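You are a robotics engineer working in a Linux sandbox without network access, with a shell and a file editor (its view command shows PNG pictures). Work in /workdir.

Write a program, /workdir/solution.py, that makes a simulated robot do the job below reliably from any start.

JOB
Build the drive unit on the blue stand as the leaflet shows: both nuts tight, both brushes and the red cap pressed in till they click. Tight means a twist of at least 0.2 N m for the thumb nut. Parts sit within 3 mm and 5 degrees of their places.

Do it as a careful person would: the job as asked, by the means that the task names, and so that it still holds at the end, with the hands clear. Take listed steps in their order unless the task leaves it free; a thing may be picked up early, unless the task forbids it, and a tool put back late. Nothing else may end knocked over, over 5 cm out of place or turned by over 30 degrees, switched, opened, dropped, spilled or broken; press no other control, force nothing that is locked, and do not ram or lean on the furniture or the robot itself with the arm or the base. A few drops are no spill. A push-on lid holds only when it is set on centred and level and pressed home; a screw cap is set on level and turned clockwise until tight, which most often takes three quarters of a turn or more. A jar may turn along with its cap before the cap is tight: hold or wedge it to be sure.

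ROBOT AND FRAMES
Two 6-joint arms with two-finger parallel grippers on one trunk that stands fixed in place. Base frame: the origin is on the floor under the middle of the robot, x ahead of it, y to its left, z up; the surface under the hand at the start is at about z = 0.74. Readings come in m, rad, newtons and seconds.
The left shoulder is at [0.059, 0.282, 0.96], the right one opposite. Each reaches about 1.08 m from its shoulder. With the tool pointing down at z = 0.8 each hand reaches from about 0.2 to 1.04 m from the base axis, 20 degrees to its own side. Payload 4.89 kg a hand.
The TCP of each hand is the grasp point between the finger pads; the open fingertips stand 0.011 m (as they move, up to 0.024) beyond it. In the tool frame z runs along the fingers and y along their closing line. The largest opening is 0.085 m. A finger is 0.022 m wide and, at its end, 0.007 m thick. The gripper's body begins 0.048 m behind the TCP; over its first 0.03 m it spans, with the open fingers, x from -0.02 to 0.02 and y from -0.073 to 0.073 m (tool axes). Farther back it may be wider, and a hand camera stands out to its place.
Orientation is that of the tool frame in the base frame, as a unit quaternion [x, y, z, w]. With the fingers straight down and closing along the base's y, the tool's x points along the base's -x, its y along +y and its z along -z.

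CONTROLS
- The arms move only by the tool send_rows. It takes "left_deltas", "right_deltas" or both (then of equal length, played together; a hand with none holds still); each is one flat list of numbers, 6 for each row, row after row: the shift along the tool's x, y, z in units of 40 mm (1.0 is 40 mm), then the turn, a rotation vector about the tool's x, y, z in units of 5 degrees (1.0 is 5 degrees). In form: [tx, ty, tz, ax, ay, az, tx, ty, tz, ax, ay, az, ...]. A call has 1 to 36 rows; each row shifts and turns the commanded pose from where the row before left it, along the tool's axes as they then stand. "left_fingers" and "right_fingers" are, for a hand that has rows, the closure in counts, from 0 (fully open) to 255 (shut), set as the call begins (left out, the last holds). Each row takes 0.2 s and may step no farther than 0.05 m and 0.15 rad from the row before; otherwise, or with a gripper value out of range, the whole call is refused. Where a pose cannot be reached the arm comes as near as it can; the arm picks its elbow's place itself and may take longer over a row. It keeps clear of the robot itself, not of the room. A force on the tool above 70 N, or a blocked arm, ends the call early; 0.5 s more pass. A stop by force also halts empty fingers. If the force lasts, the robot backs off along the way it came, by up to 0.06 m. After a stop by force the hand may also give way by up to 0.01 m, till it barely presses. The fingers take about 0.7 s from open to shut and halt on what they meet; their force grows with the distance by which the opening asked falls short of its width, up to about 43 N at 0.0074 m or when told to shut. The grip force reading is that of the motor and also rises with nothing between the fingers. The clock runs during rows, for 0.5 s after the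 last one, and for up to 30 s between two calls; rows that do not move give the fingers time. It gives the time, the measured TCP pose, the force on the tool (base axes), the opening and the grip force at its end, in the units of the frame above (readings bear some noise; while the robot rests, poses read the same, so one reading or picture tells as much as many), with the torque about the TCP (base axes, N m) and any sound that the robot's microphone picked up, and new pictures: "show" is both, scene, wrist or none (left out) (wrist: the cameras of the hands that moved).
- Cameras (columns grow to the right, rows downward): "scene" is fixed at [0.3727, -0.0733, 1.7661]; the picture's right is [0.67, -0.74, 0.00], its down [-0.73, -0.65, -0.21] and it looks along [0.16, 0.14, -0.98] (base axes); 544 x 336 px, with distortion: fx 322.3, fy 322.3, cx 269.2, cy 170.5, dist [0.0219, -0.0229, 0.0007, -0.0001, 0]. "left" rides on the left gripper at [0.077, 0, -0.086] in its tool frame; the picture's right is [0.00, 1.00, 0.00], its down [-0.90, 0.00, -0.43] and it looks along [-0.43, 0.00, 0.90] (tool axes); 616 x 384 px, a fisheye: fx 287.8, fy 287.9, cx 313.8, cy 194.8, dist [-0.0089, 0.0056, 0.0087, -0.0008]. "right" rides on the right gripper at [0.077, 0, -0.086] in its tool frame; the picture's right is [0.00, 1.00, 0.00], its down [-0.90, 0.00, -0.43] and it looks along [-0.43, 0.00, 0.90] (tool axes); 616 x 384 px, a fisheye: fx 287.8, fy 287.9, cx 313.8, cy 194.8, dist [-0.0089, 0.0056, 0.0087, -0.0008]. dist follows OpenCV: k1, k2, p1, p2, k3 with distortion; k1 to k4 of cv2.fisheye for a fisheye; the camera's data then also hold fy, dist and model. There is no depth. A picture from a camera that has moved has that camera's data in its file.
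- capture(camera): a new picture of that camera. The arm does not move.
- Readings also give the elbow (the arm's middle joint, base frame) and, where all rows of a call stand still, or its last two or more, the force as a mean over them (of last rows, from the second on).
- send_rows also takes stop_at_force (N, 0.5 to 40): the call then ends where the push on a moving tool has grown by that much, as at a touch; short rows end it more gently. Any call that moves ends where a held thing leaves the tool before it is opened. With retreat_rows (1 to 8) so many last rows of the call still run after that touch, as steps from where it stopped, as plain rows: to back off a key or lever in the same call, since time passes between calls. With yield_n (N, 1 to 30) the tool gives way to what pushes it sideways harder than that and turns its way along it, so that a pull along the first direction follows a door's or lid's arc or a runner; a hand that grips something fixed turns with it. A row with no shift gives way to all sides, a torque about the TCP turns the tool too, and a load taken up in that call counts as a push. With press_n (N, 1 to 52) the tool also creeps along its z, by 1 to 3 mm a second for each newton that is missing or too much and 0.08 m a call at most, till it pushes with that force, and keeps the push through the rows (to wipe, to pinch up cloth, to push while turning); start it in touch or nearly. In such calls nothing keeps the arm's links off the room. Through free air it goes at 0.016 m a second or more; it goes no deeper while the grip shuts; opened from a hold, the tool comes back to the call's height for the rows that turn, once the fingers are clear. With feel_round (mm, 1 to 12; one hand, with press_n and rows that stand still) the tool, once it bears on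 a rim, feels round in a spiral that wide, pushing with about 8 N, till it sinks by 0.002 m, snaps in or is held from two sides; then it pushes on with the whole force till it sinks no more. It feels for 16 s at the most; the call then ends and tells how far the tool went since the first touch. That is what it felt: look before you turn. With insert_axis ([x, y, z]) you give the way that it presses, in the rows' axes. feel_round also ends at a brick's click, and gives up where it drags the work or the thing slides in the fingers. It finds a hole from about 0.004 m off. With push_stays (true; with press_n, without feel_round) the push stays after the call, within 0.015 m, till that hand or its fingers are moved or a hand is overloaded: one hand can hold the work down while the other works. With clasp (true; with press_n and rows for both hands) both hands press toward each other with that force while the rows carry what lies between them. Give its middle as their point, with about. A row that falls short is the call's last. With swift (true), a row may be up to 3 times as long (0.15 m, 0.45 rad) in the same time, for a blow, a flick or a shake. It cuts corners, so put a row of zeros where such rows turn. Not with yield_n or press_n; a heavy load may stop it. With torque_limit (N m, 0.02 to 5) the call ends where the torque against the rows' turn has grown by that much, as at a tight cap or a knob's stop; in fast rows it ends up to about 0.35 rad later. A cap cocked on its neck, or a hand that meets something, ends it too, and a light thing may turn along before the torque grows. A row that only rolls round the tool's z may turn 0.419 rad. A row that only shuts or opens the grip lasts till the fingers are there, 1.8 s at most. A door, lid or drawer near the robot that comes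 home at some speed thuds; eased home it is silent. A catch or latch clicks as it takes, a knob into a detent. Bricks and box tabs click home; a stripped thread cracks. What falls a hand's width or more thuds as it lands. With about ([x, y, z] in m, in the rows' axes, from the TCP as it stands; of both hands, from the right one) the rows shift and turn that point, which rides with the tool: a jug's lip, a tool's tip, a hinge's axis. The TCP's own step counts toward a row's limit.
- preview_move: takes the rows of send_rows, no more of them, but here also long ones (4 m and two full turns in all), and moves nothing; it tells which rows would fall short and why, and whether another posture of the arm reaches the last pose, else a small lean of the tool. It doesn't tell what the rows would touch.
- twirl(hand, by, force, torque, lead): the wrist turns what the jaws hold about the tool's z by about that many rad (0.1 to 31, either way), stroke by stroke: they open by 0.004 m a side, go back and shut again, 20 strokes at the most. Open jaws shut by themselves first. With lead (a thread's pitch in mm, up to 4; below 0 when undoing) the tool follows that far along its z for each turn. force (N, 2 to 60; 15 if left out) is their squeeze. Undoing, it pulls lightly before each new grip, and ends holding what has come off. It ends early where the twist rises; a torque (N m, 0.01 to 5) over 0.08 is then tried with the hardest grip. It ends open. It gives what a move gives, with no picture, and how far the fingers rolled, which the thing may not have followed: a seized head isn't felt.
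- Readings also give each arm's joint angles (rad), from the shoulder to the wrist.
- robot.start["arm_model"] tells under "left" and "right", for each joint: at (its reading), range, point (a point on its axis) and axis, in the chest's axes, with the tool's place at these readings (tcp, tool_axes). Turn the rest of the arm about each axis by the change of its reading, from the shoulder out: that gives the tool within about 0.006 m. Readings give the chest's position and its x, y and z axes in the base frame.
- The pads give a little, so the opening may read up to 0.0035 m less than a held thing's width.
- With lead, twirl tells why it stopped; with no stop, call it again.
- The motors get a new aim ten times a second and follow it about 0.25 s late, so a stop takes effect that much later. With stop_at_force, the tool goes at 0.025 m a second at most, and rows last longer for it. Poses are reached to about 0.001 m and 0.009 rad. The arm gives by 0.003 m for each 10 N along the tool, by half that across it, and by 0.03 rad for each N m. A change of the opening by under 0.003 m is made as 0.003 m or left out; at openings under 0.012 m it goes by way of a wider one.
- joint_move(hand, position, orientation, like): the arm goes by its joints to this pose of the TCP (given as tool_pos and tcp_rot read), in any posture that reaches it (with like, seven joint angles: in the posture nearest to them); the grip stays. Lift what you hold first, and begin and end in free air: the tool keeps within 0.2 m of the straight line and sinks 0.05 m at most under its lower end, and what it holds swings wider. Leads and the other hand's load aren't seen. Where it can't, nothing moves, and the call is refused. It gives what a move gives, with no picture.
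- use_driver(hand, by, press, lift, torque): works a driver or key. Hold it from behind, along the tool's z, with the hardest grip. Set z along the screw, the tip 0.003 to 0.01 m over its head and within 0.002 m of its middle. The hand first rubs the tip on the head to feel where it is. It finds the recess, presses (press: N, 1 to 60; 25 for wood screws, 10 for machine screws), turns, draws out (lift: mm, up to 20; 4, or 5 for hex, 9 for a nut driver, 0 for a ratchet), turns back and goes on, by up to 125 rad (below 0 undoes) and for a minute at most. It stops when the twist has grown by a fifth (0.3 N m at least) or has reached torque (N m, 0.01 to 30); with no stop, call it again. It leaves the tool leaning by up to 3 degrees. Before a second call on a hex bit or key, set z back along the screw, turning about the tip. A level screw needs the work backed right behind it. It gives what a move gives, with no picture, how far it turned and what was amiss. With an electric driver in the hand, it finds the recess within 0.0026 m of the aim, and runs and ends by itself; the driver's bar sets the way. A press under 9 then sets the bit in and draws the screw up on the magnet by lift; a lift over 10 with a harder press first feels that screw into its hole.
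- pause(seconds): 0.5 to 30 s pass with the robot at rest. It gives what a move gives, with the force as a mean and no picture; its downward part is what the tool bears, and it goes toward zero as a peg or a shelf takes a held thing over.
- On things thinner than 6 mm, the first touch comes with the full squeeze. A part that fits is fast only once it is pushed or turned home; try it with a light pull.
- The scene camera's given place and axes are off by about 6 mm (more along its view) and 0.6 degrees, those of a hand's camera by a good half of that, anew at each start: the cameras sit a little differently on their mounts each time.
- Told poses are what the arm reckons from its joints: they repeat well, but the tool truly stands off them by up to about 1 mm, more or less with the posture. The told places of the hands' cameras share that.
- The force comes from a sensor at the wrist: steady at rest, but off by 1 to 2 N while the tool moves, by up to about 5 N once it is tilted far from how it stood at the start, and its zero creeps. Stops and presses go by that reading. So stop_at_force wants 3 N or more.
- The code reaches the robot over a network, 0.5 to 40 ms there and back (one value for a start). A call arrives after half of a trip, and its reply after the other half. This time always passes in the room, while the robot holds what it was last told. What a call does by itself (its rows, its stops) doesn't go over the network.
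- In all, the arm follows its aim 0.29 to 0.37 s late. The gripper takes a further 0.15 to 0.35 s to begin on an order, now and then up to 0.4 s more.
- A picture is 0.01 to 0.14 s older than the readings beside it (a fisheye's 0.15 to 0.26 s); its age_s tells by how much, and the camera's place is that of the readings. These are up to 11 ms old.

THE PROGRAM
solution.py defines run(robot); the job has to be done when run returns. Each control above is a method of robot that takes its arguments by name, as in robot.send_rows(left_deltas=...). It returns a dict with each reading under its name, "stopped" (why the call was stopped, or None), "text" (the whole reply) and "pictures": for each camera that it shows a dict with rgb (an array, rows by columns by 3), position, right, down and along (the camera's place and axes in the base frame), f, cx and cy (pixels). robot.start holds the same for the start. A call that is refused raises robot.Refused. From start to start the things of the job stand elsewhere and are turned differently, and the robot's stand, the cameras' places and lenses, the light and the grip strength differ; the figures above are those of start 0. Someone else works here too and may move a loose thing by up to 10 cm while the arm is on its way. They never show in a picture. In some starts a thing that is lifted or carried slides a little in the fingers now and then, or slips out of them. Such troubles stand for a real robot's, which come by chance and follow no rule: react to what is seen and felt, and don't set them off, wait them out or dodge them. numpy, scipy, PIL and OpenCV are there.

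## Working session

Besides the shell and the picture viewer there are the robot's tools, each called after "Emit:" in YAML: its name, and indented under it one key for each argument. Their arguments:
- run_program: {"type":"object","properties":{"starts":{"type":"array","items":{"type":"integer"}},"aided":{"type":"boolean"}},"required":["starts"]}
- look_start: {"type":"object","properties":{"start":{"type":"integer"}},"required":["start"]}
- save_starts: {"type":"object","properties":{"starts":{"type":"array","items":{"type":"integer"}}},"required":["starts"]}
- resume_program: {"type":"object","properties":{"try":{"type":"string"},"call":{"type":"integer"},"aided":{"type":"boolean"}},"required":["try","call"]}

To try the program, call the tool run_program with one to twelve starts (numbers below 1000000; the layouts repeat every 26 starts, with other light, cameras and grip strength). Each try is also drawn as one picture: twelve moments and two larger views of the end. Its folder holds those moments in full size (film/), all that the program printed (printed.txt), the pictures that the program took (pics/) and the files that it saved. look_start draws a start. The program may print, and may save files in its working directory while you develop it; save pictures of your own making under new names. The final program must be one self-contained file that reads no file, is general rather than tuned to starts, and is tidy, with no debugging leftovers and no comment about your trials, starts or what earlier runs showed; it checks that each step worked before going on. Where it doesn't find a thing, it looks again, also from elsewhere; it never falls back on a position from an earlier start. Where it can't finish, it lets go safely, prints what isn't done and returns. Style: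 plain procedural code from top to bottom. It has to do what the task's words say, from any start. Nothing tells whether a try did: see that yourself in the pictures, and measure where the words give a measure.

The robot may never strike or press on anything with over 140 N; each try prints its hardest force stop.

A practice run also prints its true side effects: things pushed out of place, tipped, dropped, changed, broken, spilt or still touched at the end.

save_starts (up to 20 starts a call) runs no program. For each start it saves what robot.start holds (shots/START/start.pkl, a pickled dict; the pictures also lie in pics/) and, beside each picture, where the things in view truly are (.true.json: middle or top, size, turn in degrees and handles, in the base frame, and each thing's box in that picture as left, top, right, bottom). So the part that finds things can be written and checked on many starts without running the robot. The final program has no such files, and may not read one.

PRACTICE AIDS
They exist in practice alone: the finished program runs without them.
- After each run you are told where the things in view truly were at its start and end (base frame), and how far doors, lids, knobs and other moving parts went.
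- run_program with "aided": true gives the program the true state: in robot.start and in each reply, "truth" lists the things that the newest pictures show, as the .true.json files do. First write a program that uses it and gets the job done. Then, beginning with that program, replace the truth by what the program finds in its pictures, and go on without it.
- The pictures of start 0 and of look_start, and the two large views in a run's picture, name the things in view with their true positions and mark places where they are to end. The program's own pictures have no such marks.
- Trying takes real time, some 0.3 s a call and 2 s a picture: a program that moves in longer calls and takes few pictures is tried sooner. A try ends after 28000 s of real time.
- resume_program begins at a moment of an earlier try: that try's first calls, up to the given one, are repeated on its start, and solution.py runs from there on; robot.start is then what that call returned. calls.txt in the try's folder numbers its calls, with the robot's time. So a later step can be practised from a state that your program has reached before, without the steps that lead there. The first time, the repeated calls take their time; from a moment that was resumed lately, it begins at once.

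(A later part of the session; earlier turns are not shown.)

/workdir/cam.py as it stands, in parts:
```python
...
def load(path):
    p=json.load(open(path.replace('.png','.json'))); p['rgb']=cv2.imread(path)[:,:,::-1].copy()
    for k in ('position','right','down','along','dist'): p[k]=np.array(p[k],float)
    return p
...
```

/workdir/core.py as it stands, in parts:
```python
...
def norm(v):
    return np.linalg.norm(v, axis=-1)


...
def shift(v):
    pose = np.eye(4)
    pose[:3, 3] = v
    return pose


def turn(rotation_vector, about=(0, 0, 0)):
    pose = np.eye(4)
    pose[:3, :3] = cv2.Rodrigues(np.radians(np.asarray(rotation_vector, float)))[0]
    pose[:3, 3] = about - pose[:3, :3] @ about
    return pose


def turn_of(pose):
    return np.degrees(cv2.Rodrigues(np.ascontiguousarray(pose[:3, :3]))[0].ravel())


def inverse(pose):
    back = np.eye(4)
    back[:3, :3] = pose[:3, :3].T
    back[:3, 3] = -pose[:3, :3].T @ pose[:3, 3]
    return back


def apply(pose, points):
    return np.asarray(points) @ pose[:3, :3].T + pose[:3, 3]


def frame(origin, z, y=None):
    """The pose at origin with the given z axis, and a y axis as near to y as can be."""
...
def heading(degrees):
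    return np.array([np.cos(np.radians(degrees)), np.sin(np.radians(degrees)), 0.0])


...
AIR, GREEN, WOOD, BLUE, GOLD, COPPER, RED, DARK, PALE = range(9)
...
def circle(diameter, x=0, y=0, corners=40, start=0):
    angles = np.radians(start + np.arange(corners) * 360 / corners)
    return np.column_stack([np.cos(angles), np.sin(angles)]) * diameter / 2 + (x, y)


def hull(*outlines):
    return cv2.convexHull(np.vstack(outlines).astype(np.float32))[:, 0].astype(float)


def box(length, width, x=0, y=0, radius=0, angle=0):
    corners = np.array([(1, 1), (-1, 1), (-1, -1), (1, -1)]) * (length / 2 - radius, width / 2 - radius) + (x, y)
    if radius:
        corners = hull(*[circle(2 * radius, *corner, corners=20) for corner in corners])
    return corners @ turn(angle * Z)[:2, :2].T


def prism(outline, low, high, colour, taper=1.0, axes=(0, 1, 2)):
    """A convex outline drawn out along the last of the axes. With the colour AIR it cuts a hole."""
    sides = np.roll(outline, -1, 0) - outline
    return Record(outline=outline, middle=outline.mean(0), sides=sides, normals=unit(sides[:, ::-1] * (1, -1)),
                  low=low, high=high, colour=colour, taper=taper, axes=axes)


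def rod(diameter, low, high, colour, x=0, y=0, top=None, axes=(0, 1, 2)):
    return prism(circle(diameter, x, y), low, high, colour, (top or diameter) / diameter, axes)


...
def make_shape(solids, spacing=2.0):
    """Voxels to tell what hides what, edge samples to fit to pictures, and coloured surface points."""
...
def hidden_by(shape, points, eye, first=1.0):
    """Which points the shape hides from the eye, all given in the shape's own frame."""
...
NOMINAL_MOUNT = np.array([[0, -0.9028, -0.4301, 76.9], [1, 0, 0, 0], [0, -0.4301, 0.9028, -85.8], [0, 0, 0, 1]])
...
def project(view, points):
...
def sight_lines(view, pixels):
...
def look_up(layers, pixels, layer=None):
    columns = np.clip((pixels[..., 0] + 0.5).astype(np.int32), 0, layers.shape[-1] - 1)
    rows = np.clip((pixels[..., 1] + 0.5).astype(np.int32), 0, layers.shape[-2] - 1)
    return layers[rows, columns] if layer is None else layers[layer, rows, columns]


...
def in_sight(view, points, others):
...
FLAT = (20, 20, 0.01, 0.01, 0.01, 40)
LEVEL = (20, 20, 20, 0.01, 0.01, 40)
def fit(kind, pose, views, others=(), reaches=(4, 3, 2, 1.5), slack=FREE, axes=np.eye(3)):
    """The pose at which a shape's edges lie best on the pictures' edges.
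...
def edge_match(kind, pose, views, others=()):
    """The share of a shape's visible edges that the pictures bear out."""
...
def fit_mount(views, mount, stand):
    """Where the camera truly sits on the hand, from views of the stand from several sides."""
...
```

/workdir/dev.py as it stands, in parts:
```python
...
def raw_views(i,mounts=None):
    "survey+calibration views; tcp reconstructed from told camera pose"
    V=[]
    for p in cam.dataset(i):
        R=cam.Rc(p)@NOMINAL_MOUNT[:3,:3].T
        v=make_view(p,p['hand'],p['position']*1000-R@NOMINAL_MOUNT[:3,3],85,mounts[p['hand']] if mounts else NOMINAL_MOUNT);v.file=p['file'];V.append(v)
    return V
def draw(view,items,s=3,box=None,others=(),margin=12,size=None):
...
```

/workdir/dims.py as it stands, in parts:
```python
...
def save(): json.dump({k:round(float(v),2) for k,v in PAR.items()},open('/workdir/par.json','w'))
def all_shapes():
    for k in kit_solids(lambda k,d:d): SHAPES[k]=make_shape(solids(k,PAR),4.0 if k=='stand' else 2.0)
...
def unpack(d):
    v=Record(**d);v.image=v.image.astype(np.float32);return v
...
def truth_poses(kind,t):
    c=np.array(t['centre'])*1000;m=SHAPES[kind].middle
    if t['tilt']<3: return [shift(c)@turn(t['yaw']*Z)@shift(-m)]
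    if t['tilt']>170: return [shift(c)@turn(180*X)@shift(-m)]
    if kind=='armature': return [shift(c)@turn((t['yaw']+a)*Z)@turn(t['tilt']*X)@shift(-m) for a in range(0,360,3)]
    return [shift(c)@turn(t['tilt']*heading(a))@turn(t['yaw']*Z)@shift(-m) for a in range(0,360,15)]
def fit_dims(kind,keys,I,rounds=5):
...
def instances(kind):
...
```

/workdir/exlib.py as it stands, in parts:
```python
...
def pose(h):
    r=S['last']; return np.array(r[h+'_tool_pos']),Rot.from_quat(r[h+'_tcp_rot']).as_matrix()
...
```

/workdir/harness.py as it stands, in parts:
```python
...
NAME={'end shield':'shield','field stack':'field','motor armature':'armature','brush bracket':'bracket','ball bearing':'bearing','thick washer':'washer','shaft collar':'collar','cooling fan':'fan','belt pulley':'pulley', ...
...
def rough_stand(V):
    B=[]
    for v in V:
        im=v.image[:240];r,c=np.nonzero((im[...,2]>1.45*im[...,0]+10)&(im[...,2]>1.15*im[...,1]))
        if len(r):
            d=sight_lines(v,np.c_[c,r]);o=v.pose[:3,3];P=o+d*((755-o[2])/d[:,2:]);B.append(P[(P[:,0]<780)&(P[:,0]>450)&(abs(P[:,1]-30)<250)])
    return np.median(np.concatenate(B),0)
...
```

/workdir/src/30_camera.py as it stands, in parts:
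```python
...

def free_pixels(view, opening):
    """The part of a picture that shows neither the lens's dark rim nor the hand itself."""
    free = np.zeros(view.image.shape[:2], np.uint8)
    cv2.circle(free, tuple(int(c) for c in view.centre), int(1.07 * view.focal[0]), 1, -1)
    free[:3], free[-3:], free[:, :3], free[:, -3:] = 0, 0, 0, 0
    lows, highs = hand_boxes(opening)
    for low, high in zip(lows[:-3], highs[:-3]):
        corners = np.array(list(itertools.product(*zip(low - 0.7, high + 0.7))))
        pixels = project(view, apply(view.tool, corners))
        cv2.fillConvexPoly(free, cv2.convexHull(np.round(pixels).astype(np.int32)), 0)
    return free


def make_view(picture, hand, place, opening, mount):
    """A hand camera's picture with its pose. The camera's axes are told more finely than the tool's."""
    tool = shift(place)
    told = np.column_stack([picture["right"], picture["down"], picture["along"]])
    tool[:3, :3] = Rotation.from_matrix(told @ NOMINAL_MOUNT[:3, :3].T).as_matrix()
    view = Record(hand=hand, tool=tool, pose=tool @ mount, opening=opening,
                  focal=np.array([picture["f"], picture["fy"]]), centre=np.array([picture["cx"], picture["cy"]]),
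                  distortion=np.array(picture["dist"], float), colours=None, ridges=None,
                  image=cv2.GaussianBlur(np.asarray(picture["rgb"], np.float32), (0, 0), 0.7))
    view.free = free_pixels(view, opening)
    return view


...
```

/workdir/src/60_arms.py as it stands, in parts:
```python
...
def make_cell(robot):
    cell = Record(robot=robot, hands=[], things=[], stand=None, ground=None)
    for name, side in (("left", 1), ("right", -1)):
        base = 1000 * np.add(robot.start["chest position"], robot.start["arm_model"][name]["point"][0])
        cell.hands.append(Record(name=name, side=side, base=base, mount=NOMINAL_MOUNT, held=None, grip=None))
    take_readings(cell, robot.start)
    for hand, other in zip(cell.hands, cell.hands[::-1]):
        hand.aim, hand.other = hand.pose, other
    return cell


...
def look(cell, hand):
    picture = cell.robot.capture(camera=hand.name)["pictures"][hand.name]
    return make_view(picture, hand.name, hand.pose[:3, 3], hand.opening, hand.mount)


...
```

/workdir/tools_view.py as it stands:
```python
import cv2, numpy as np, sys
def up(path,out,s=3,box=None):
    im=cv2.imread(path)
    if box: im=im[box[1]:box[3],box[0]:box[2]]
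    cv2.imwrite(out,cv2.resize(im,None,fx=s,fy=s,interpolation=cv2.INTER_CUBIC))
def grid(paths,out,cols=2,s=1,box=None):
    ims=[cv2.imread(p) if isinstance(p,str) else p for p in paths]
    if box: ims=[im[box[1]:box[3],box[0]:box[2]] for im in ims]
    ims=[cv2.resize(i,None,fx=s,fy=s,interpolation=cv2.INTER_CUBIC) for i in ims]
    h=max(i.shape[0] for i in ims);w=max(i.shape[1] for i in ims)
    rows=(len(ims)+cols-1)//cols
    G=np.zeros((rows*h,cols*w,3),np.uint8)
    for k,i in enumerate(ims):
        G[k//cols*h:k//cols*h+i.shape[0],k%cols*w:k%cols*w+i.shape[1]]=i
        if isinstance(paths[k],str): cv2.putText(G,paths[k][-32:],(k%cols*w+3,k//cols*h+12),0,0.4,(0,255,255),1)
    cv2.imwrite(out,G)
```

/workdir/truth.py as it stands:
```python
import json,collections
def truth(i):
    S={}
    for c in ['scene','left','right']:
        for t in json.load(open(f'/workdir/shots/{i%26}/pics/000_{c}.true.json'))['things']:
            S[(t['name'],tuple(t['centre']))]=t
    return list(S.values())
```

View /workdir/view/d.png

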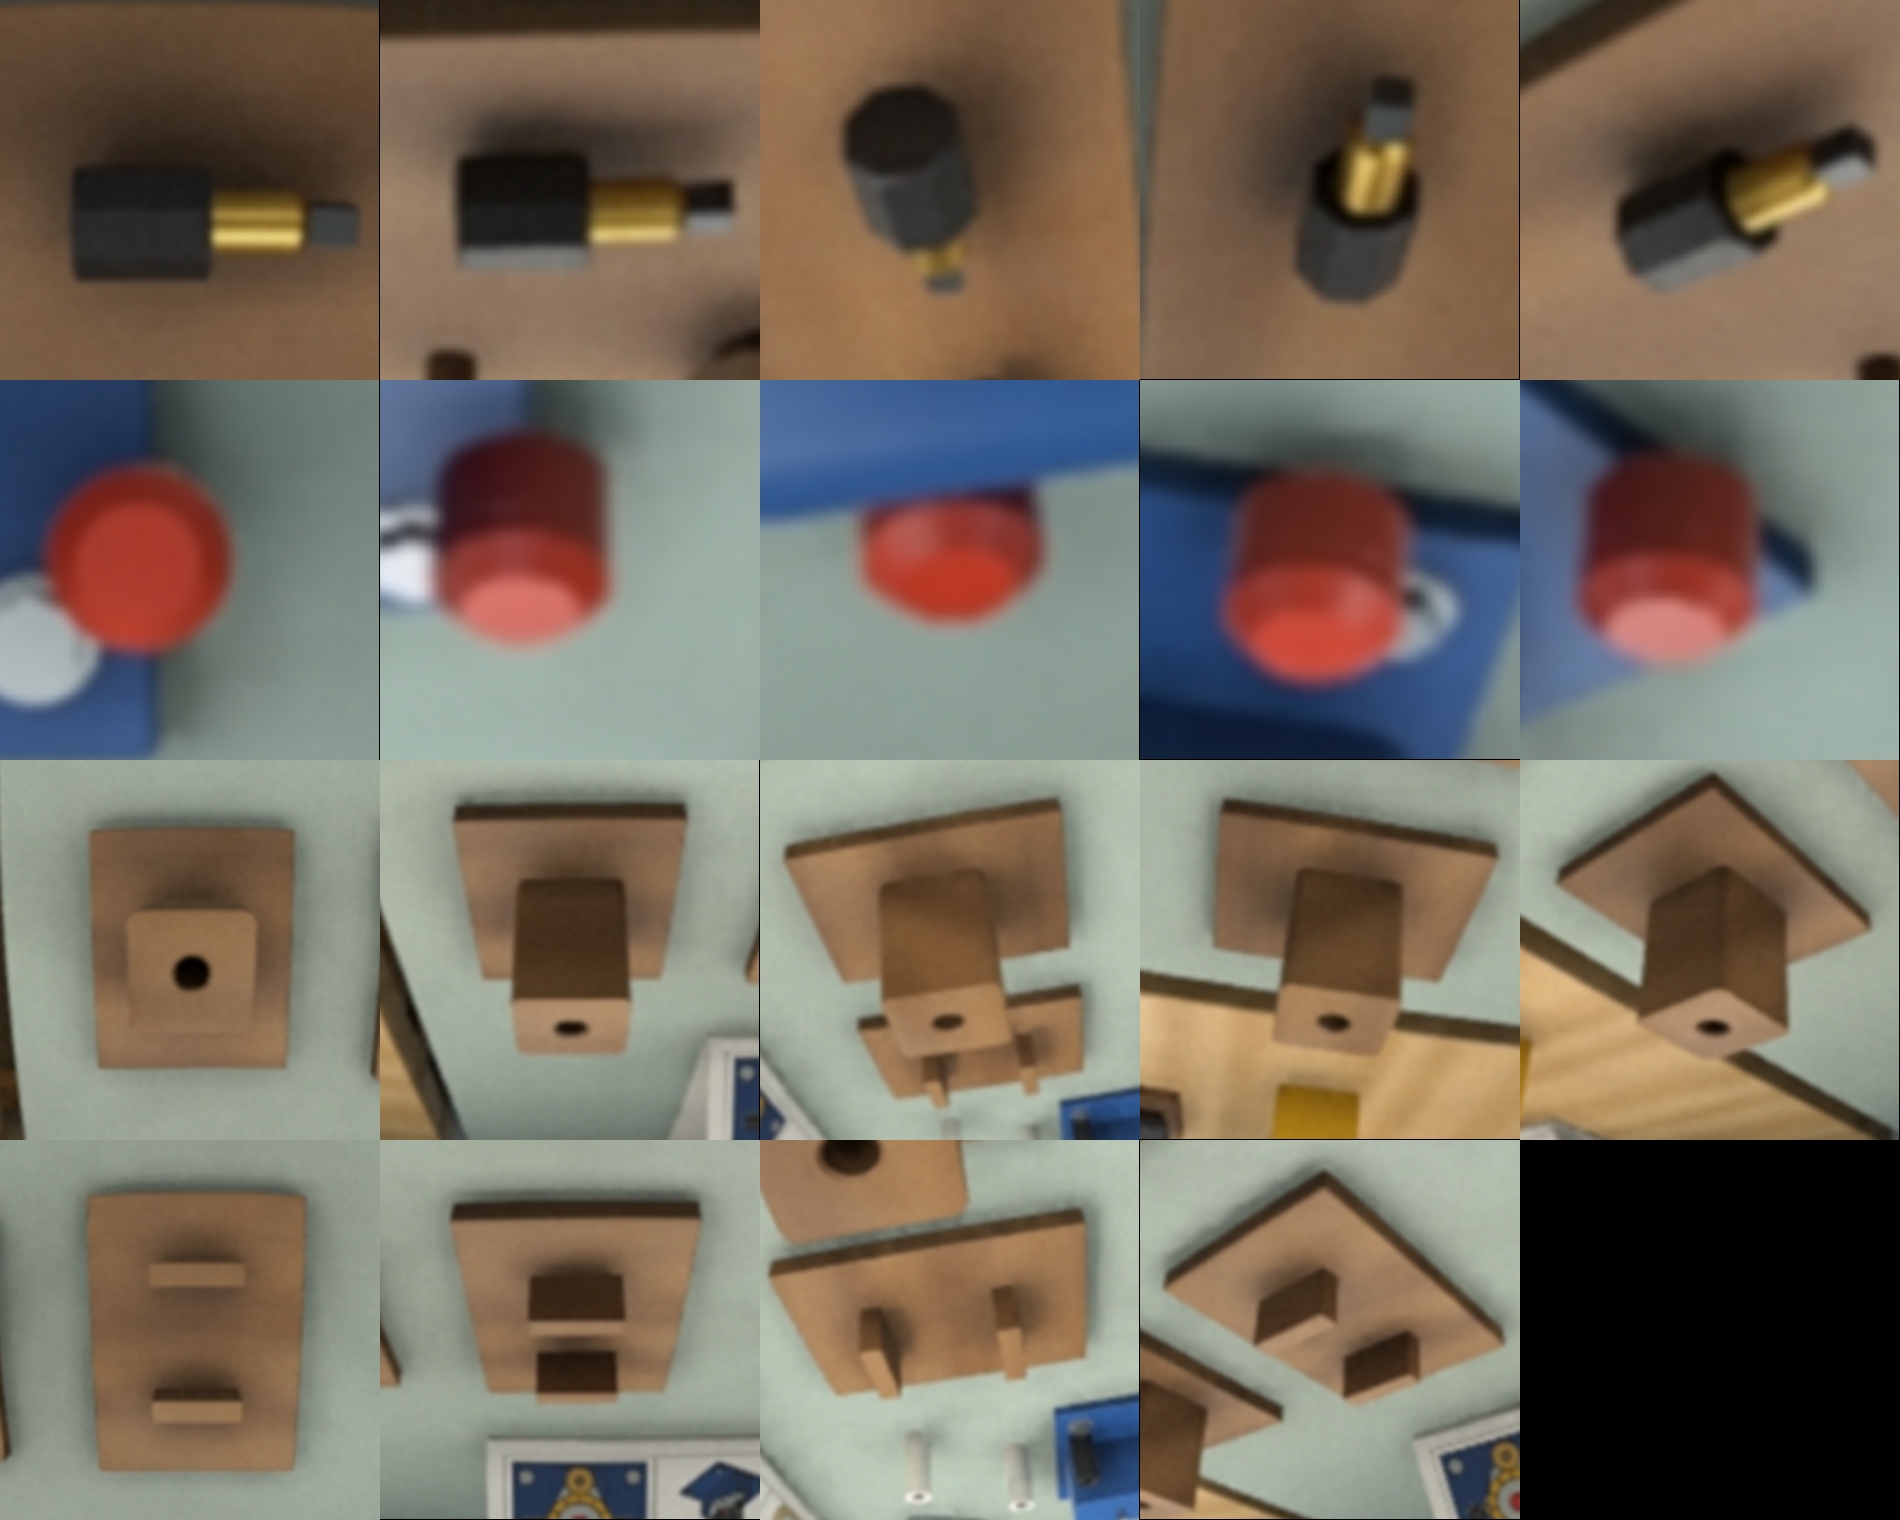

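```bash
cd /workdir && cat > src/25_parts.py <<'EOF'
# ---------------------------------------------------------------- the kit

ROD = 39.0
SIDEWAYS = (1, 2, 0)
BOTH = (-1, 1)


def flange(tip):
    return hull(circle(56, corners=60), circle(tip, 0, ROD), circle(tip, 0, -ROD))


def kit_solids(v):
    """Every part with its z along the motor's axis, from its lowest face up; a brush from its tip back."""
    return {
        "stand": [prism(box(116, 110), 0, 5.6, BLUE), prism(box(44, 100, radius=8), 5.6, 39.5, BLUE),
                  *[rod(13.2, 5.6, 6.3, PALE, 46.1 * a, 42.1 * b) for a in BOTH for b in BOTH],
                  *[rod(4, 39.5, 46, PALE, 0, 24.5 * a) for a in BOTH], rod(11.5, 8, 39.5, AIR)],
        "shield": [prism(flange(20), 0, 8, PALE), rod(v('er', 37), 8, v('eh', 11.5), PALE),
                   rod(v('pd', 33), 8, v('eh', 11.5), AIR), rod(15, 0, 8, AIR),
                   *[rod(5.4, 0, 8, AIR, 0, 24.5 * a) for a in BOTH],
                   *[rod(5.7, 8, 126, PALE, 0, ROD * a) for a in BOTH]],
        "field": [*[prism(box(6, 9, 24.7, angle=a + b), low, low + 8, COPPER)
                    for low in (0, 38) for a in (0, 180) for b in (-36, -18, 0, 18, 36)],
                  prism(flange(16), 8, 38, DARK), rod(42.8, 8, 38, AIR), *[rod(7, 8, 38, AIR, 0, ROD * a) for a in BOTH]],
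        "armature": [rod(v('ad', 9), v('a0', 0), v('a9', 204), PALE), rod(15, v('a1', 49), v('a2', 55), PALE),
                     rod(24, v('a2', 55), v('a3', 58), COPPER, top=33), rod(33, v('a3', 58), 68, COPPER),
                     rod(39.3, 68, 98, DARK), rod(33, 98, v('a6', 105), COPPER),
                     rod(33, v('a6', 105), v('a7', 108), COPPER, top=24), rod(23.6, v('a7', 108), v('a8', 129), COPPER)],
        "bracket": [*[prism(box(14, 17, 21 * a), 0, 18, DARK) for a in BOTH],
                    *[rod(14, low, low + 1, GOLD, 0, v('kz', 8.5), axes=SIDEWAYS) for low in (-29, 28)],
                    rod(9, -29, 29, AIR, 0, v('kz', 8.5), axes=SIDEWAYS),
                    prism(flange(20), 18, v('k2', 25), PALE), rod(38.3, v('k2', 25), v('k3', 31.5), PALE),
                    rod(31.5, v('k2', 25), v('k3', 31.5), AIR), rod(15, 18, v('k2', 25), AIR),
                    *[rod(7.4, 18, v('k2', 25), AIR, 0, ROD * a) for a in BOTH]],
        "bearing": [rod(30, 0, 9, PALE), rod(24.6, 0, 9, RED), rod(16.4, 0, 9, PALE), rod(10.5, 0, 9, AIR)],
        "short sleeve": [rod(12.7, 0, 27, DARK), rod(6.4, 0, 27, AIR)],
        "long sleeve": [rod(12.9, 0, 35, PALE), rod(6.4, 0, 35, AIR)],
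        "washer": [rod(18, 0, 2.4, PALE), rod(7.3, 0, 2.4, AIR)],
        "nut": [rod(15, 0, 6, GOLD), rod(25, 6, 14.6, GOLD), rod(6.2, 0, 14.6, AIR)],
        "brush": [prism(box(v('u0', 5.2), v('u0', 5.2)), v('u4', 0), 7, DARK), rod(v('ud', 7.2), 7, v('u2', 19), GOLD),
                  prism(circle(v('uc', 14.5), corners=8, start=22.5), v('u2', 19), v('u3', 36), DARK)],
        "collar": [rod(17.8, 0, 14.8, GOLD), rod(10.4, 0, 14.8, AIR)],
        "fan": [rod(56, 0, 1.5, GOLD), rod(20, 1.5, 12, GOLD),
                *[prism(box(18.4, 1.5, 18.8, angle=a), 1.5, 12, GOLD) for a in range(0, 360, 30)], rod(10.2, 0, 12, AIR)],
        "pulley": [rod(40, 0, 3.5, PALE), rod(40, 3.5, 9, PALE, top=28), rod(28, 9, 14.5, PALE, top=40),
                   rod(40, 14.5, 18, PALE), rod(10.4, 0, 18, AIR)],
        "cap": [rod(v('Cd', 17), 0, v('C1', 16), RED), rod(v('Cd', 17), v('C1', 16), v('C2', 20), RED, top=v('Ct', 11)), rod(10.4, 0, 12, AIR)],
        "post": [prism(box(v('hl', 100), v('hw', 80)), 0, v('hp', 8), WOOD), prism(box(v('hb', 40), v('hb', 40), radius=4), v('hp', 8), v('hh', 62), WOOD),
                 rod(11.5, 20, v('hh', 62), AIR)],
        "cradle": [prism(box(v('gl', 110), v('gw', 80)), 0, v('gp', 8), WOOD),
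                   *[prism(box(v('gt', 7), v('gb', 32), v('gx', 25) * a), v('gp', 8), v('gh', 30), WOOD) for a in BOTH]],
        "board": [prism(box(v('ol', 116), v('ow', 208)), 0, v('op', 9), WOOD)],
    }


SHAPES = {}


def build_shapes():
    for name, solids in kit_solids(lambda k, d: d).items():
        SHAPES[name] = make_shape(solids, 4.0 if name == "stand" else 2.0)


EOF
echo '{}' > par.json
cat > t3.py <<'EOF'
from dims import *
all_shapes();ims=[]
K={'shield':'er eh pd','armature':'ad a0 a9 a1 a2 a3 a6 a7 a8','bracket':'kz k2 k3'}
for kind,keys in K.items():
    I=instances(kind);fit_dims(kind,keys.split(),I)
D=pickle.load(open('runs/011_start7/D.pkl','rb'))
def ins(kind,name,j,pose,slack):
    W=[unpack(v) for v in D[name][j][1]];return [fit(kind,pose,W,slack=slack,reaches=(12,9,6,4,2)),W,slack]
def lying(c,a): return frame(c,heading(a),Z)@shift((0,0,-18))
J={'brush':('u0 u4 ud u2 uc u3',[ins('brush','brush',0,lying((569,-59,756),-90),LEVEL),ins('brush','brush',1,lying((568,17,756),90),LEVEL)]),
'cap':('Cd C1 C2 Ct',[ins('cap','cap',0,shift((697,207,746.3)),FLAT)]),
'post':('hl hw hp hb hh',[ins('post','holder',0,shift((757,-120,740)),FLAT)]),
'cradle':('gl gw gp gt gb gx gh',[ins('cradle','cradle',0,shift((759,0,740)),FLAT)]),
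'board':('ol ow op',[ins('board','lboard',0,shift((582,350,740)),FLAT)])}
for k,(keys,I) in J.items():
    fit_dims(k,keys.split(),I,7);print([s[:3,3] for s,_,_ in I]);s,W,_=I[0]
    ims+=[draw(v,[(k,s)],size=380,margin=4) for v in (W[0],W[-1])]
def onplane(v,pose,z,hx,hy,s=4):
    g=np.mgrid[-hx*s:hx*s,-hy*s:hy*s]/s;P=np.stack([g[0],g[1],g[0]*0+z],-1)
    im=np.clip(cv2.remap(v.image,project(v,apply(pose,P)).astype(np.float32),None,cv2.INTER_CUBIC),0,255).astype(np.uint8)[:,:,::-1].copy()
    for x in range(-hx,hx,10):
        for y in range(-hy,hy,10): cv2.circle(im,((y+hy)*s,(x+hx)*s),3 if x==y==0 else 1,(0,0,255) if x%50==0 or y%50==0 else (0,255,255),-1)
    return im
s,W,_=J['board'][1][0];B=[onplane(v,s,9,70,120) for v in W[:2]]
I=[ins('board','rboard',0,shift((598,-58,740)),FLAT)];fit_dims('board',['ol','ow','op'],I,7);s,W,_=I[0];B+=[onplane(v,s,9,70,120) for v in W[:2]];print(s[:3,3],[apply(inverse(s),v.pose[:3,3]) for v in W[:2]])
save();grid(ims,'view/d.png',5);grid(B,'view/e.png',2)
EOF
python3 t3.py
```

```text
shield {'er': 34.4, 'eh': 10.3, 'pd': 34.4} [0.78, 0.78, 0.82, 0.83]
armature {'ad': 8.2, 'a0': 0.9, 'a9': 203.6, 'a1': 49.8, 'a2': 55.7, 'a3': 58.8, 'a6': 105.1, 'a7': 107.8, 'a8': 128.4} [0.64, 0.65, 0.65, 0.67]
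bracket {'kz': 8.2, 'k2': 25.3, 'k3': 31.6} [0.7, 0.75, 0.71, 0.71]
brush {'u0': 4.7, 'u4': 0.0, 'ud': 7.5, 'u2': 18.6, 'uc': 14.8, 'u3': 35.3} [0.75, 0.75]
[array([570.12, -41.  , 756.4 ]), array([569.88,  -3.3 , 756.34])]
cap {'Cd': 16.4, 'C1': 16.7, 'C2': 20.9, 'Ct': 10.9} [0.47]
[array([697.31, 208.54, 746.3 ])]
post {'hl': 99.7, 'hw': 79.8, 'hp': 8.7, 'hb': 39.7, 'hh': 61.0} [0.87]
[array([ 760.09, -119.73,  740.01])]
cradle {'gl': 109.4, 'gw': 79.7, 'gp': 9.0, 'gt': 7.7, 'gb': 31.8, 'gx': 24.0, 'gh': 29.1} [0.86]
[array([760.07,   0.23, 740.01])]
board {'ol': 115.7, 'ow': 210.1, 'op': 8.6} [0.88]
[array([584.73, 351.01, 740.  ])]
board {'ol': 115.3, 'ow': 209.7, 'op': 8.9} [0.87]
[600.05 -54.74 740.01] [array([-35.65,  -2.02, 254.8 ]), array([-245.31,   -2.13,  181.42])]
```

View /workdir/view/e.png

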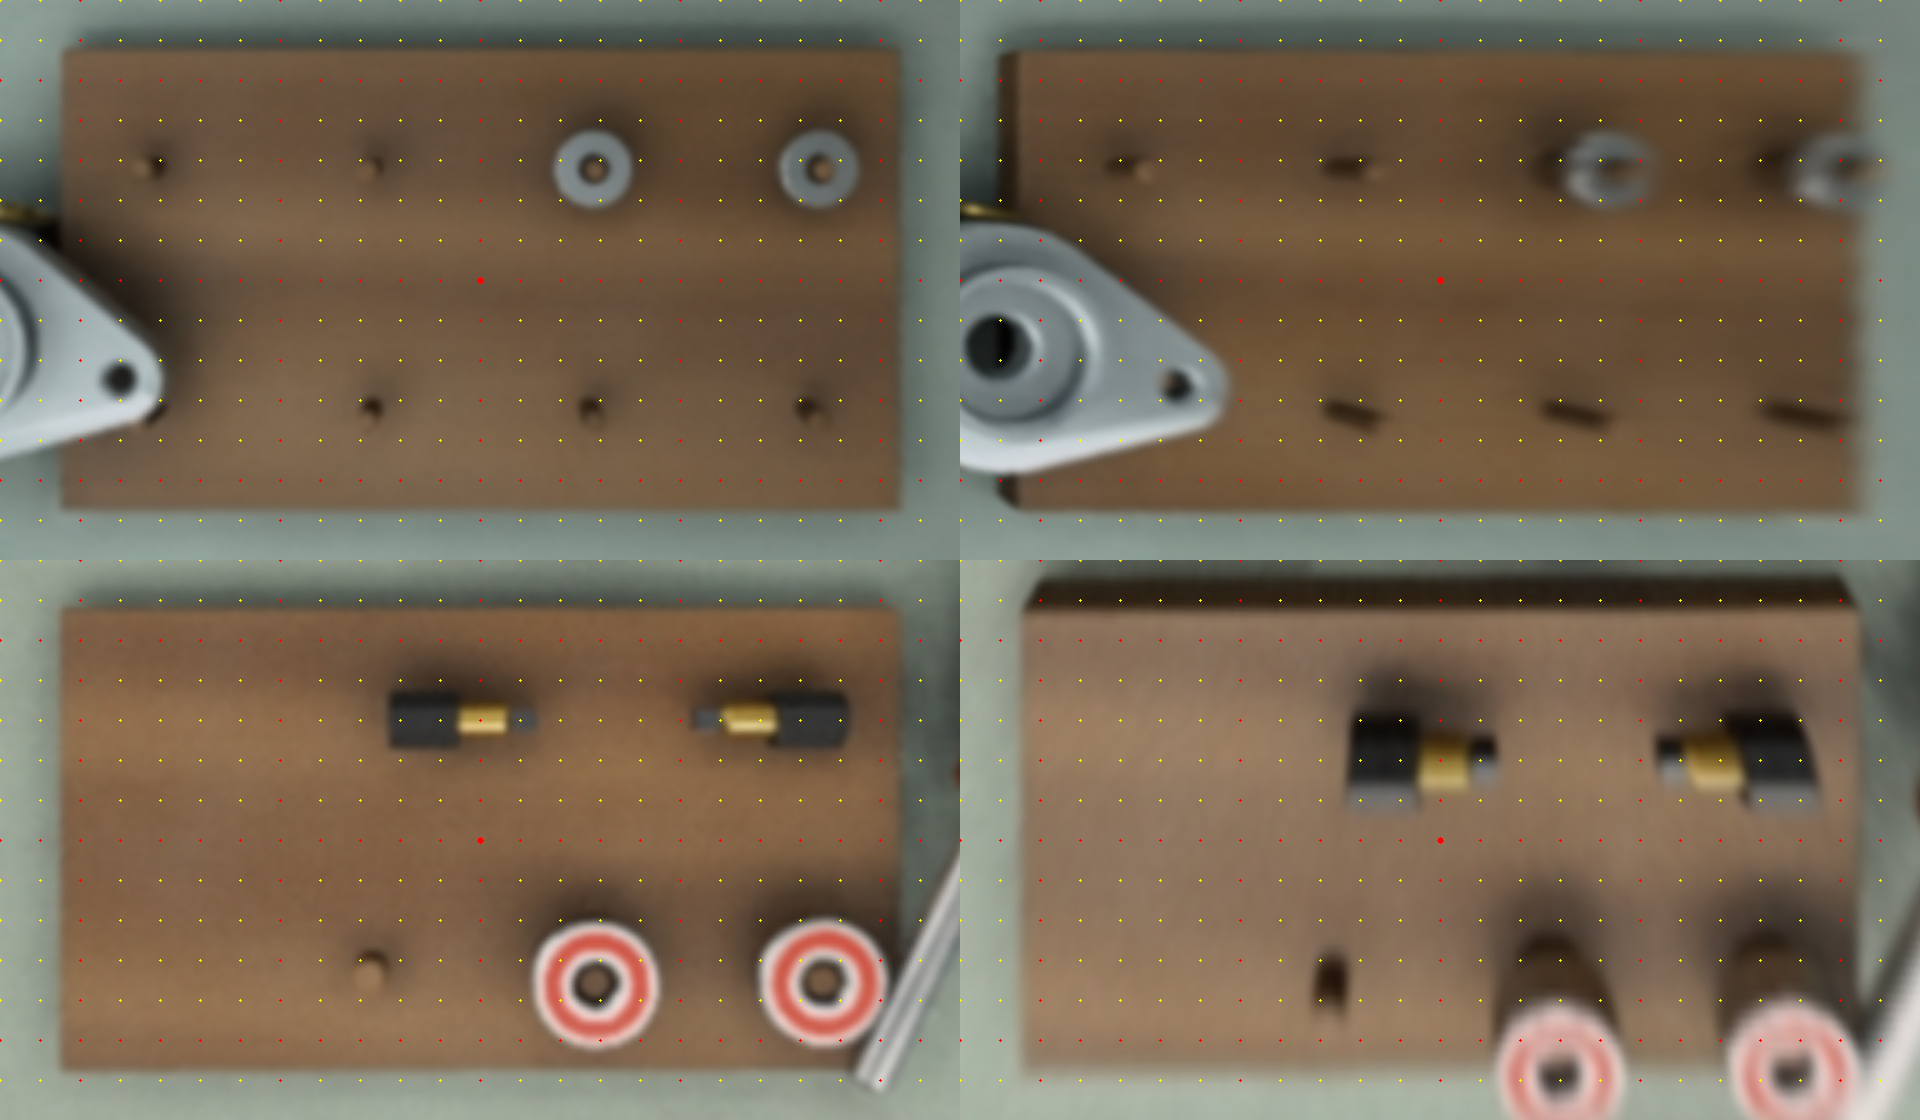

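```bash
cd /workdir && python3 - <<'EOF'
import re
s=open('/workdir/src/25_parts.py').read()
F=dict(ad=8.8,a0=0.5,a9=204,a1=49.5,a2=55.5,a3=58.5,a6=105,a7=108,a8=128.5,kz=8.3,k2=25.2,k3=31.6,u0=4.8,u4=0,ud=7.5,u2=18.6,uc=14.8,u3=35.4,Cd=16.4,C1=16.7,C2=21,Ct=11,hl=100,hw=80,hp=9,hb=40,hh=61,gl=110,gw=80,gp=9,gt=8,gb=32,gx=24,gh=29,ol=116,ow=210,op=9)
s=re.sub(r"v\('(\w+)', [\d.]+\)",lambda m:str(F[m[1]]) if m[1] in F else m[0],s)
s=s.replace('''        "board": [prism(box(116, 210), 0, 9, WOOD)],
''','''        "board": [prism(box(116, 210), 0, 9, WOOD)],
''')
open('/workdir/src/25_parts.py','w').write(s)
EOF
echo '{}' > par.json
cat > t5.py <<'EOF'
from dims import *
all_shapes();C={}
for i in range(26):
    V=raw_views(i);c=rough_stand(V);M={}
    for W in (V[24:31],V[31:38]):
        best=max((edge_match('stand',p,W[:1]),k,p) for k,p in enumerate(fit('stand',shift([c[0]+dx,c[1]+dy,740])@turn(90*Z),W[:1],reaches=(14,10,7,4,2),slack=FLAT) for dx in (0,8) for dy in (-6,0,6)))
        M[W[0].hand],s=fit_mount(W,NOMINAL_MOUNT,best[2])
    V=raw_views(i,M);T=[('stand',s,edge_match('stand',s,V[24:]))]
    for t in truth(i):
        k=NAME.get(t['name'],t['name']);k='cap' if 'cap' in k else k;c=np.array(t['centre'])*1000
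        if k in('cap','brush'): print(i,t);continue
        W=sorted([v for v in V[:24] if look_up(v.free,project(v,c))],key=lambda v:norm(v.pose[:2,3]+[40,0]-c[:2]))[:4]
        p=max(truth_poses(k,t),key=lambda p:edge_match(k,p,W[:2]));p=fit(k,p,W,slack=(2,2,.5,1,1,3));T.append((k,p,edge_match(k,p,W)))
    C[i]=(M,T);P=np.array([apply(p,SHAPES[k].middle) for k,p,_ in T])-s[:3,3]
    print(i,s[:2,3],round(turn_of(s)[2],1),P.min(0)[:2].round(),P.max(0)[:2].round(),[(k,round(m,2)) for k,p,m in T if m<0.5])
pickle.dump(C,open('cache.pkl','wb'))
EOF
time python3 t5.py
```

```text
0 [565.56 100.71] 90.2 [-190. -261.] [180. 411.] []
1 [616.1   49.83] 89.8 [-186. -330.] [119. 346.] []
2 [614.45  50.96] 89.9 [-177. -301.] [160. 292.] []
3 [614.75  50.18] 90.0 [-183. -179.] [162. 372.] [('armature', 0.5), ('bracket', 0.46), ('short sleeve', 0.5), ('long sleeve', 0.49), ('short sleeve', 0.45)]
4 [614.18  51.14] 89.9 [-193. -288.] [147. 294.] []
5 [565.67  -0.71] 89.8 [-195. -195.] [152. 359.] []
6 [665.27 100.34] 89.9 [-200. -286.] [140. 283.] []
7 [666.2  151.39] 90.1 [-199. -235.] [128. 281.] []
8 [714.82 150.32] 89.7 [-208. -243.] [144. 358.] []
9 [615.54  -0.26] 89.7 [-187. -261.] [165. 307.] []
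10 [567.27  51.02] 90.1 [-215. -329.] [140. 281.] []
11 [564.19 150.48] 90.6 [-191. -289.] [122. 261.] [('pulley', 0.46)]
12 [615.49  49.47] 90.0 [-191. -179.] [144. 364.] []
13 [664.98  50.78] 89.6 [-121. -181.] [181. 362.] []
14 [564.71   0.83] 90.5 [-194. -259.] [164. 352.] []
15 [564.03 100.16] 90.2 [-190. -309.] [151. 358.] []
16 [714.5  -51.21] 90.0 [-191. -298.] [176. 305.] []
17 [614.06 100.2 ] 89.7 [-193. -306.] [162. 355.] []
18 [564.61 -99.43] 89.8 [-175. -270.] [178. 248.] []
19 [616.64  51.15] 90.0 [-198. -331.] [146. 364.] []
20 [615.56  -0.76] 90.0 [-211. -195.] [128. 338.] [('armature', 0.5)]
21 [713.84  49.74] 89.9 [-190. -278.] [135. 377.] [('field', 0.49), ('short sleeve', 0.46), ('long sleeve', 0.36), ('pulley', 0.46), ('nut', 0.41)]
22 [564.91 -49.43] 89.6 [-189. -178.] [140. 350.] [('armature', 0.48), ('fan', 0.43)]
23 [663.61 149.42] 90.3 [-199. -323.] [201. 369.] []
24 [ 664.66 -101.32] 89.6 [-197. -272.] [186. 319.] [('armature', 0.5)]
25 [716.15 100.1 ] 89.9 [-200. -325.] [144. 369.] [('collar', 0.5), ('fan', 0.44)]
real	0m56.318s
user	0m55.420s
sys	0m0.359s
```

```bash
cd /workdir && cat > src/35_colours.py <<'EOF'
# ---------------------------------------------------------------- colours

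def tones(image):
    """Logarithms of red over green, blue over green, and brightness."""
    red, green, blue = np.moveaxis(np.log(image + 8), -1, 0)
    return np.stack([red - green, blue - green, np.log(image.max(-1) + 8)], -1)


def bench_tone(view):
    """The bench's pale green as this picture shows it; all other colours are judged against it."""
    rows, columns = np.mgrid[2:view.image.shape[0]:5, 2:view.image.shape[1]:5].reshape(2, -1)
    steep = sight_lines(view, np.column_stack([columns, rows]))[:, 2] < -0.55
    samples = tones(view.image[rows, columns])[steep & (view.free[rows, columns] > 0)]
    tone = np.array([-0.08, -0.06, 5.05])
    for width in ((0.15, 0.15, 0.5), (0.1, 0.1, 0.4), (0.06, 0.07, 0.3), *[(0.03, 0.04, 0.25)] * 4):
        weights = np.exp(-0.5 * np.sum(((samples - tone) / width) ** 2, 1))
        weights *= np.clip(-(samples[:, 0] + samples[:, 1]) / 0.08, 0.05, 1)
        tone = (weights @ samples + tone) / (weights.sum() + 1)
    return tone


EOF
cat > t6.py <<'EOF'
from dims import *
all_shapes();C=pickle.load(open('cache.pkl','rb'));S=[];BT=[]
for i in range(26):
    M,T=C[i];V=raw_views(i,M);things=[Record(kind=k,pose=p) for k,p,m in T];s=T[0][1][:3,3]
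    for v in V[:24]:
        bt=bench_tone(v);BT.append(bt);F=tones(v.image)-bt
        def add(P,lab,oth):
            ok=in_sight(v,P,oth);px=np.round(project(v,P[ok])).astype(int);S.append(np.c_[F[px[:,1],px[:,0]],np.broadcast_to(lab,len(P))[ok]])
        for t in things:
            if norm(t.pose[:2,3]-v.pose[:2,3])>190: continue
            sh=SHAPES[t.kind];P=sh.skin[:250];ok=~hidden_by(sh,P,apply(inverse(t.pose),v.pose[:3,3]),1.5)
            add(apply(t.pose,P[ok]),sh.colours[:250][ok],[])
        for d,lab in (((95,-270,9),WOOD),((-65,-255,9),WOOD),((-85,200,9),WOOD),((130,420,0),GREEN),((-190,50,0),GREEN),((20,400,0),GREEN),((-190,-250,0),GREEN),((90,60,0),GREEN)):
            if norm((s+d)[:2]-v.pose[:2,3])<190: add(s+d+np.random.uniform(-25,25,(60,3))*(1,1,0),lab,things)
S=np.vstack(S);np.save('cols.npy',S);BT=np.array(BT).reshape(26,12,2,3)
print(np.abs(BT-np.median(BT,1,keepdims=True)).max((1,2)).T)
im=np.full((640,1900,3),255,np.uint8);col={GREEN:(0,200,0),WOOD:(40,80,130),BLUE:(255,0,0),GOLD:(0,210,230),COPPER:(0,120,255),RED:(0,0,255),DARK:(0,0,0),PALE:(255,100,255)}
for r in np.random.permutation(S)[:120000]:
    for x,y in ((200+r[0]*260,250-r[1]*260),(850+r[0]*260,200-r[2]*160),(1650+r[1]*260,200-r[2]*160)):
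        if 0<=x<1900 and 0<=y<640: im[int(y),int(x)]=col[int(r[3])]
cv2.imwrite('view/d.png',im)
EOF
time python3 t6.py
```

```text
[[0.01 0.   0.   0.01 0.   0.01 0.09 0.09 0.08 0.   0.01 0.07 0.   0.08 0.01 0.01 0.08 0.01 0.01 0.01 0.   0.08 0.01 0.09 0.09 0.09]
 [0.01 0.   0.   0.   0.01 0.   0.01 0.01 0.02 0.   0.   0.02 0.   0.   0.   0.   0.01 0.   0.01 0.   0.   0.01 0.01 0.   0.01 0.01]
 [0.25 0.18 0.14 0.17 0.17 0.18 0.57 0.69 0.65 0.19 0.17 0.19 0.18 0.85 0.14 0.2  0.74 0.2  0.21 0.28 0.2  0.7  0.18 0.69 0.58 0.78]]
real	0m23.105s
user	0m22.777s
sys	0m0.306s
```

View /workdir/view/d.png

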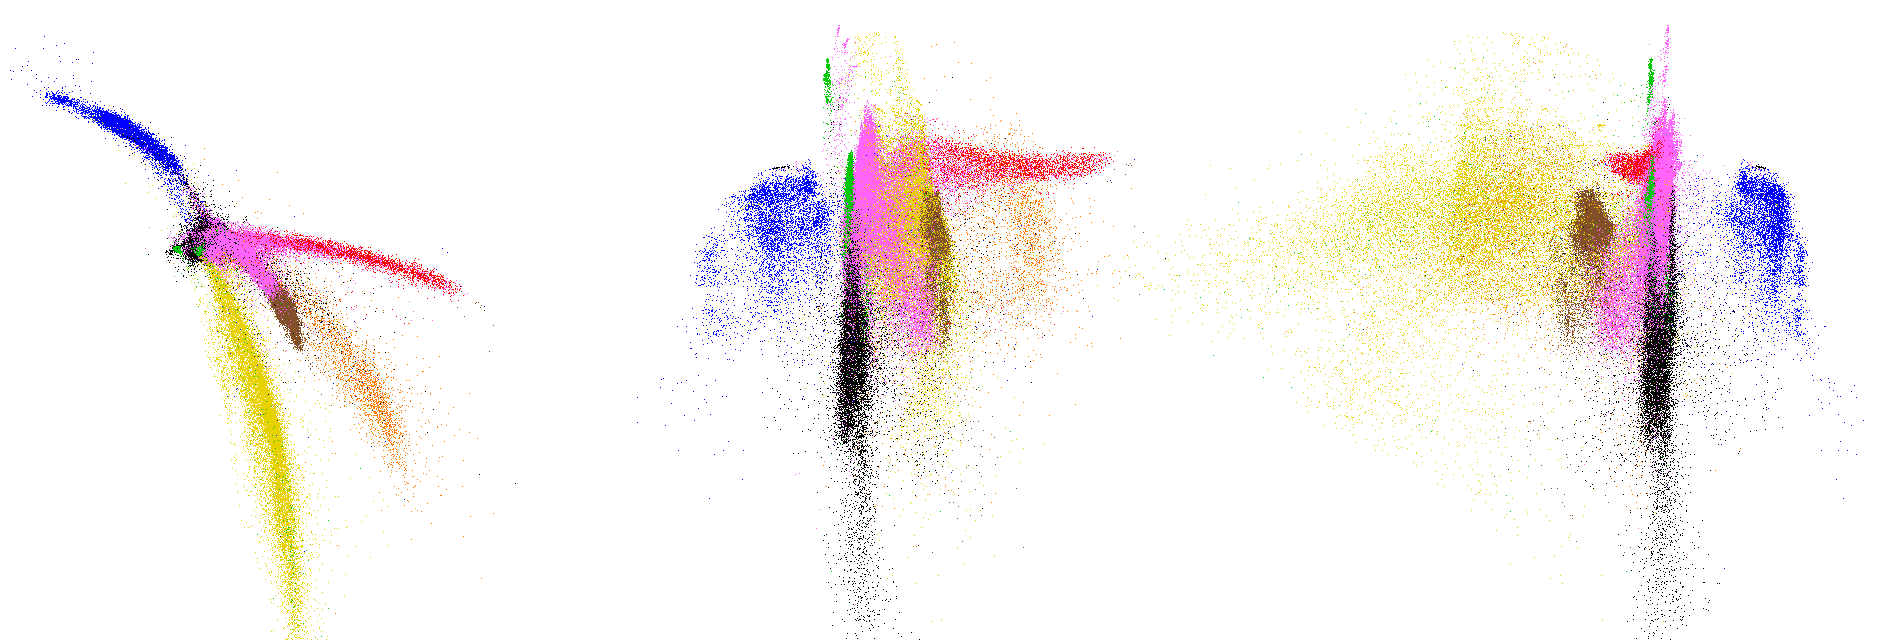

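```bash
cd /workdir && cat > src/35_colours.py <<'EOF'
# ---------------------------------------------------------------- colours

# Relative to the bench: the two ends of each colour's range of tints, its spread, its range of brightness.
PALETTE = {
    GREEN: ((-0.01, -0.01), (0.008, 0.01), 0.022, (-0.7, 0.4)),
    WOOD: ((0.26, -0.14), (0.38, -0.38), 0.04, (-1.3, 0.1)),
    BLUE: ((-0.08, 0.27), (-0.6, 0.62), 0.06, (-1.6, 0.6)),
    GOLD: ((0.12, -0.24), (0.4, -1.5), 0.08, (-1.6, 0.9)),
    COPPER: ((0.5, -0.34), (0.85, -1.0), 0.08, (-1.6, 0.9)),
    RED: ((0.42, 0.03), (1.2, -0.2), 0.08, (-1.2, 0.9)),
    DARK: ((0.02, 0.03), (0.09, 0.07), 0.05, (-4.0, -0.8)),
    PALE: ((0.065, 0.05), (0.14, 0.04), 0.035, (-0.45, 0.9)),
}


def tones(image):
    """Logarithms of red over green, blue over green, and brightness."""
    red, green, blue = (np.log(image[..., channel] + 8) for channel in range(3))
    return red - green, blue - green, np.maximum(np.maximum(red, green), blue)


def bench_tint(views):
    """The bench's pale green as one camera shows it; all other colours are judged against it."""
    samples = np.column_stack(tones(np.vstack([view.image[20:220:4, 150:-150:4].reshape(-1, 3) for view in views])))
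    samples = samples[(samples[:, 2] > 4.4) & (samples[:, 2] < 5.55), :2]
    tint = np.array([-0.08, -0.06])
    for width in (0.15, 0.1, 0.06, 0.03, 0.03, 0.02, 0.02):
        weights = np.exp(-0.5 * np.sum(((samples - tint) / width) ** 2, 1))
        tint = (weights @ samples + tint) / (weights.sum() + 1)
    return tint


def colour_layers(view):
    """For each colour of the palette, how likely each pixel is to have it, from 0 to 255."""
    if view.colours is None:
        red, blue, light = tones(view.image)
        red, blue = red - np.float32(view.tint[0]), blue - np.float32(view.tint[1])
        bench = light[(np.hypot(red, blue) < 0.025) & (light > 4.3) & (view.free > 0)]
        light = light - np.float32(np.percentile(np.r_[bench, np.full(1500, 5.15)], 65))
        layers = np.full((len(PALETTE) + 1, *light.shape), 1e-4, np.float32)
        for colour, ((r0, b0), (r1, b1), spread, (dim, bright)) in PALETTE.items():
            share = np.clip(((red - r0) * (r1 - r0) + (blue - b0) * (b1 - b0)) / ((r1 - r0) ** 2 + (b1 - b0) ** 2), 0, 1)
            off = ((red - r0 - share * (r1 - r0)) ** 2 + (blue - b0 - share * (b1 - b0)) ** 2) / spread ** 2
            off = 1 + (off + ((light - np.clip(light, dim, bright)) / 0.14) ** 2) / 6
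            layers[colour] = 0.05 / spread / np.square(off * off)
        view.colours = (255 * layers / layers.sum(0)).astype(np.uint8)
    return view.colours


EOF
python3 - <<'EOF'
s=open('/workdir/src/30_camera.py').read()
s=s.replace('def make_view(picture, hand, place, opening, mount):','def make_view(picture, hand):').replace('tool = shift(place)','tool = shift(hand.pose[:3, 3])')
s=s.replace('Record(hand=hand, tool=tool, pose=tool @ mount, opening=opening,','Record(hand=hand.name, tool=tool, pose=tool @ hand.mount, tint=hand.tint,').replace('free_pixels(view, opening)\n    return','free_pixels(view, hand.opening)\n    return').replace('colours=None, ridges=None','colours=None')
open('/workdir/src/30_camera.py','w').write(s)
s=open('/workdir/src/60_arms.py').read()
s=s.replace('make_view(picture, hand.name, hand.pose[:3, 3], hand.opening, hand.mount)','make_view(picture, hand)').replace('mount=NOMINAL_MOUNT, held','mount=NOMINAL_MOUNT, tint=None, held')
open('/workdir/src/60_arms.py','w').write(s)
s=open('/workdir/dev.py').read()
s=s.replace("make_view(p,p['hand'],p['position']*1000-R@NOMINAL_MOUNT[:3,3],85,mounts[p['hand']] if mounts else NOMINAL_MOUNT);v.file=p['file'];V.append(v)\n","make_view(p,Record(name=p['hand'],pose=shift(p['position']*1000-R@NOMINAL_MOUNT[:3,3]),opening=85,tint=None,mount=mounts[p['hand']] if mounts else NOMINAL_MOUNT));v.file=p['file'];V.append(v)\n    for W in (V[24:31],V[31:]):\n        t=bench_tint(W)\n        for v in V:\n            if v.hand==W[0].hand: v.tint=t\n")
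s+='''
COL=np.array([(255,0,255),(0,200,0),(40,80,130),(255,0,0),(0,230,230),(0,130,255),(0,0,255),(0,0,0),(255,255,255)],float)
def classes(v): return (np.einsum('kij,kc->ijc',colour_layers(v)/255,COL)*(0.4+0.6*v.free[...,None])).astype(np.uint8)
'''
open('/workdir/dev.py','w').write(s)
EOF
cat > t6.py <<'EOF'
from dims import *
C=pickle.load(open('cache.pkl','rb'));ims=[]
for i in (3,10,14,16,19,21):
    M,T=C[i];V=raw_views(i,M);s=T[0][1][:3,3]
    for h,d in (('left',(-50,150)),('right',(-70,-100))):
        v=min([v for v in V[:24] if v.hand==h],key=lambda v:norm(v.pose[:2,3]-s[:2]-d));t=time.time();ims.append(classes(v)[:260]);print(i,h,v.tint,round(time.time()-t,2),end='; ')
grid(ims,'view/d.png',3)
EOF
python3 t6.py
```

```text
3 left [-0.1 -0.1] 0.05; 3 right [-0.09 -0.09] 0.05; 10 left [-0.06 -0.07] 0.03; 10 right [-0.06 -0.07] 0.04; 14 left [-0.1  -0.07] 0.03; 14 right [-0.05 -0.08] 0.03; 16 left [-0.04 -0.1 ] 0.03; 16 right [-0.04 -0.09] 0.03; 19 left [-0.06 -0.12] 0.04; 19 right [-0.05 -0.12] 0.03; 21 left [-0.03 -0.12] 0.04; 21 right [-0.04 -0.12] 0.04; 
```

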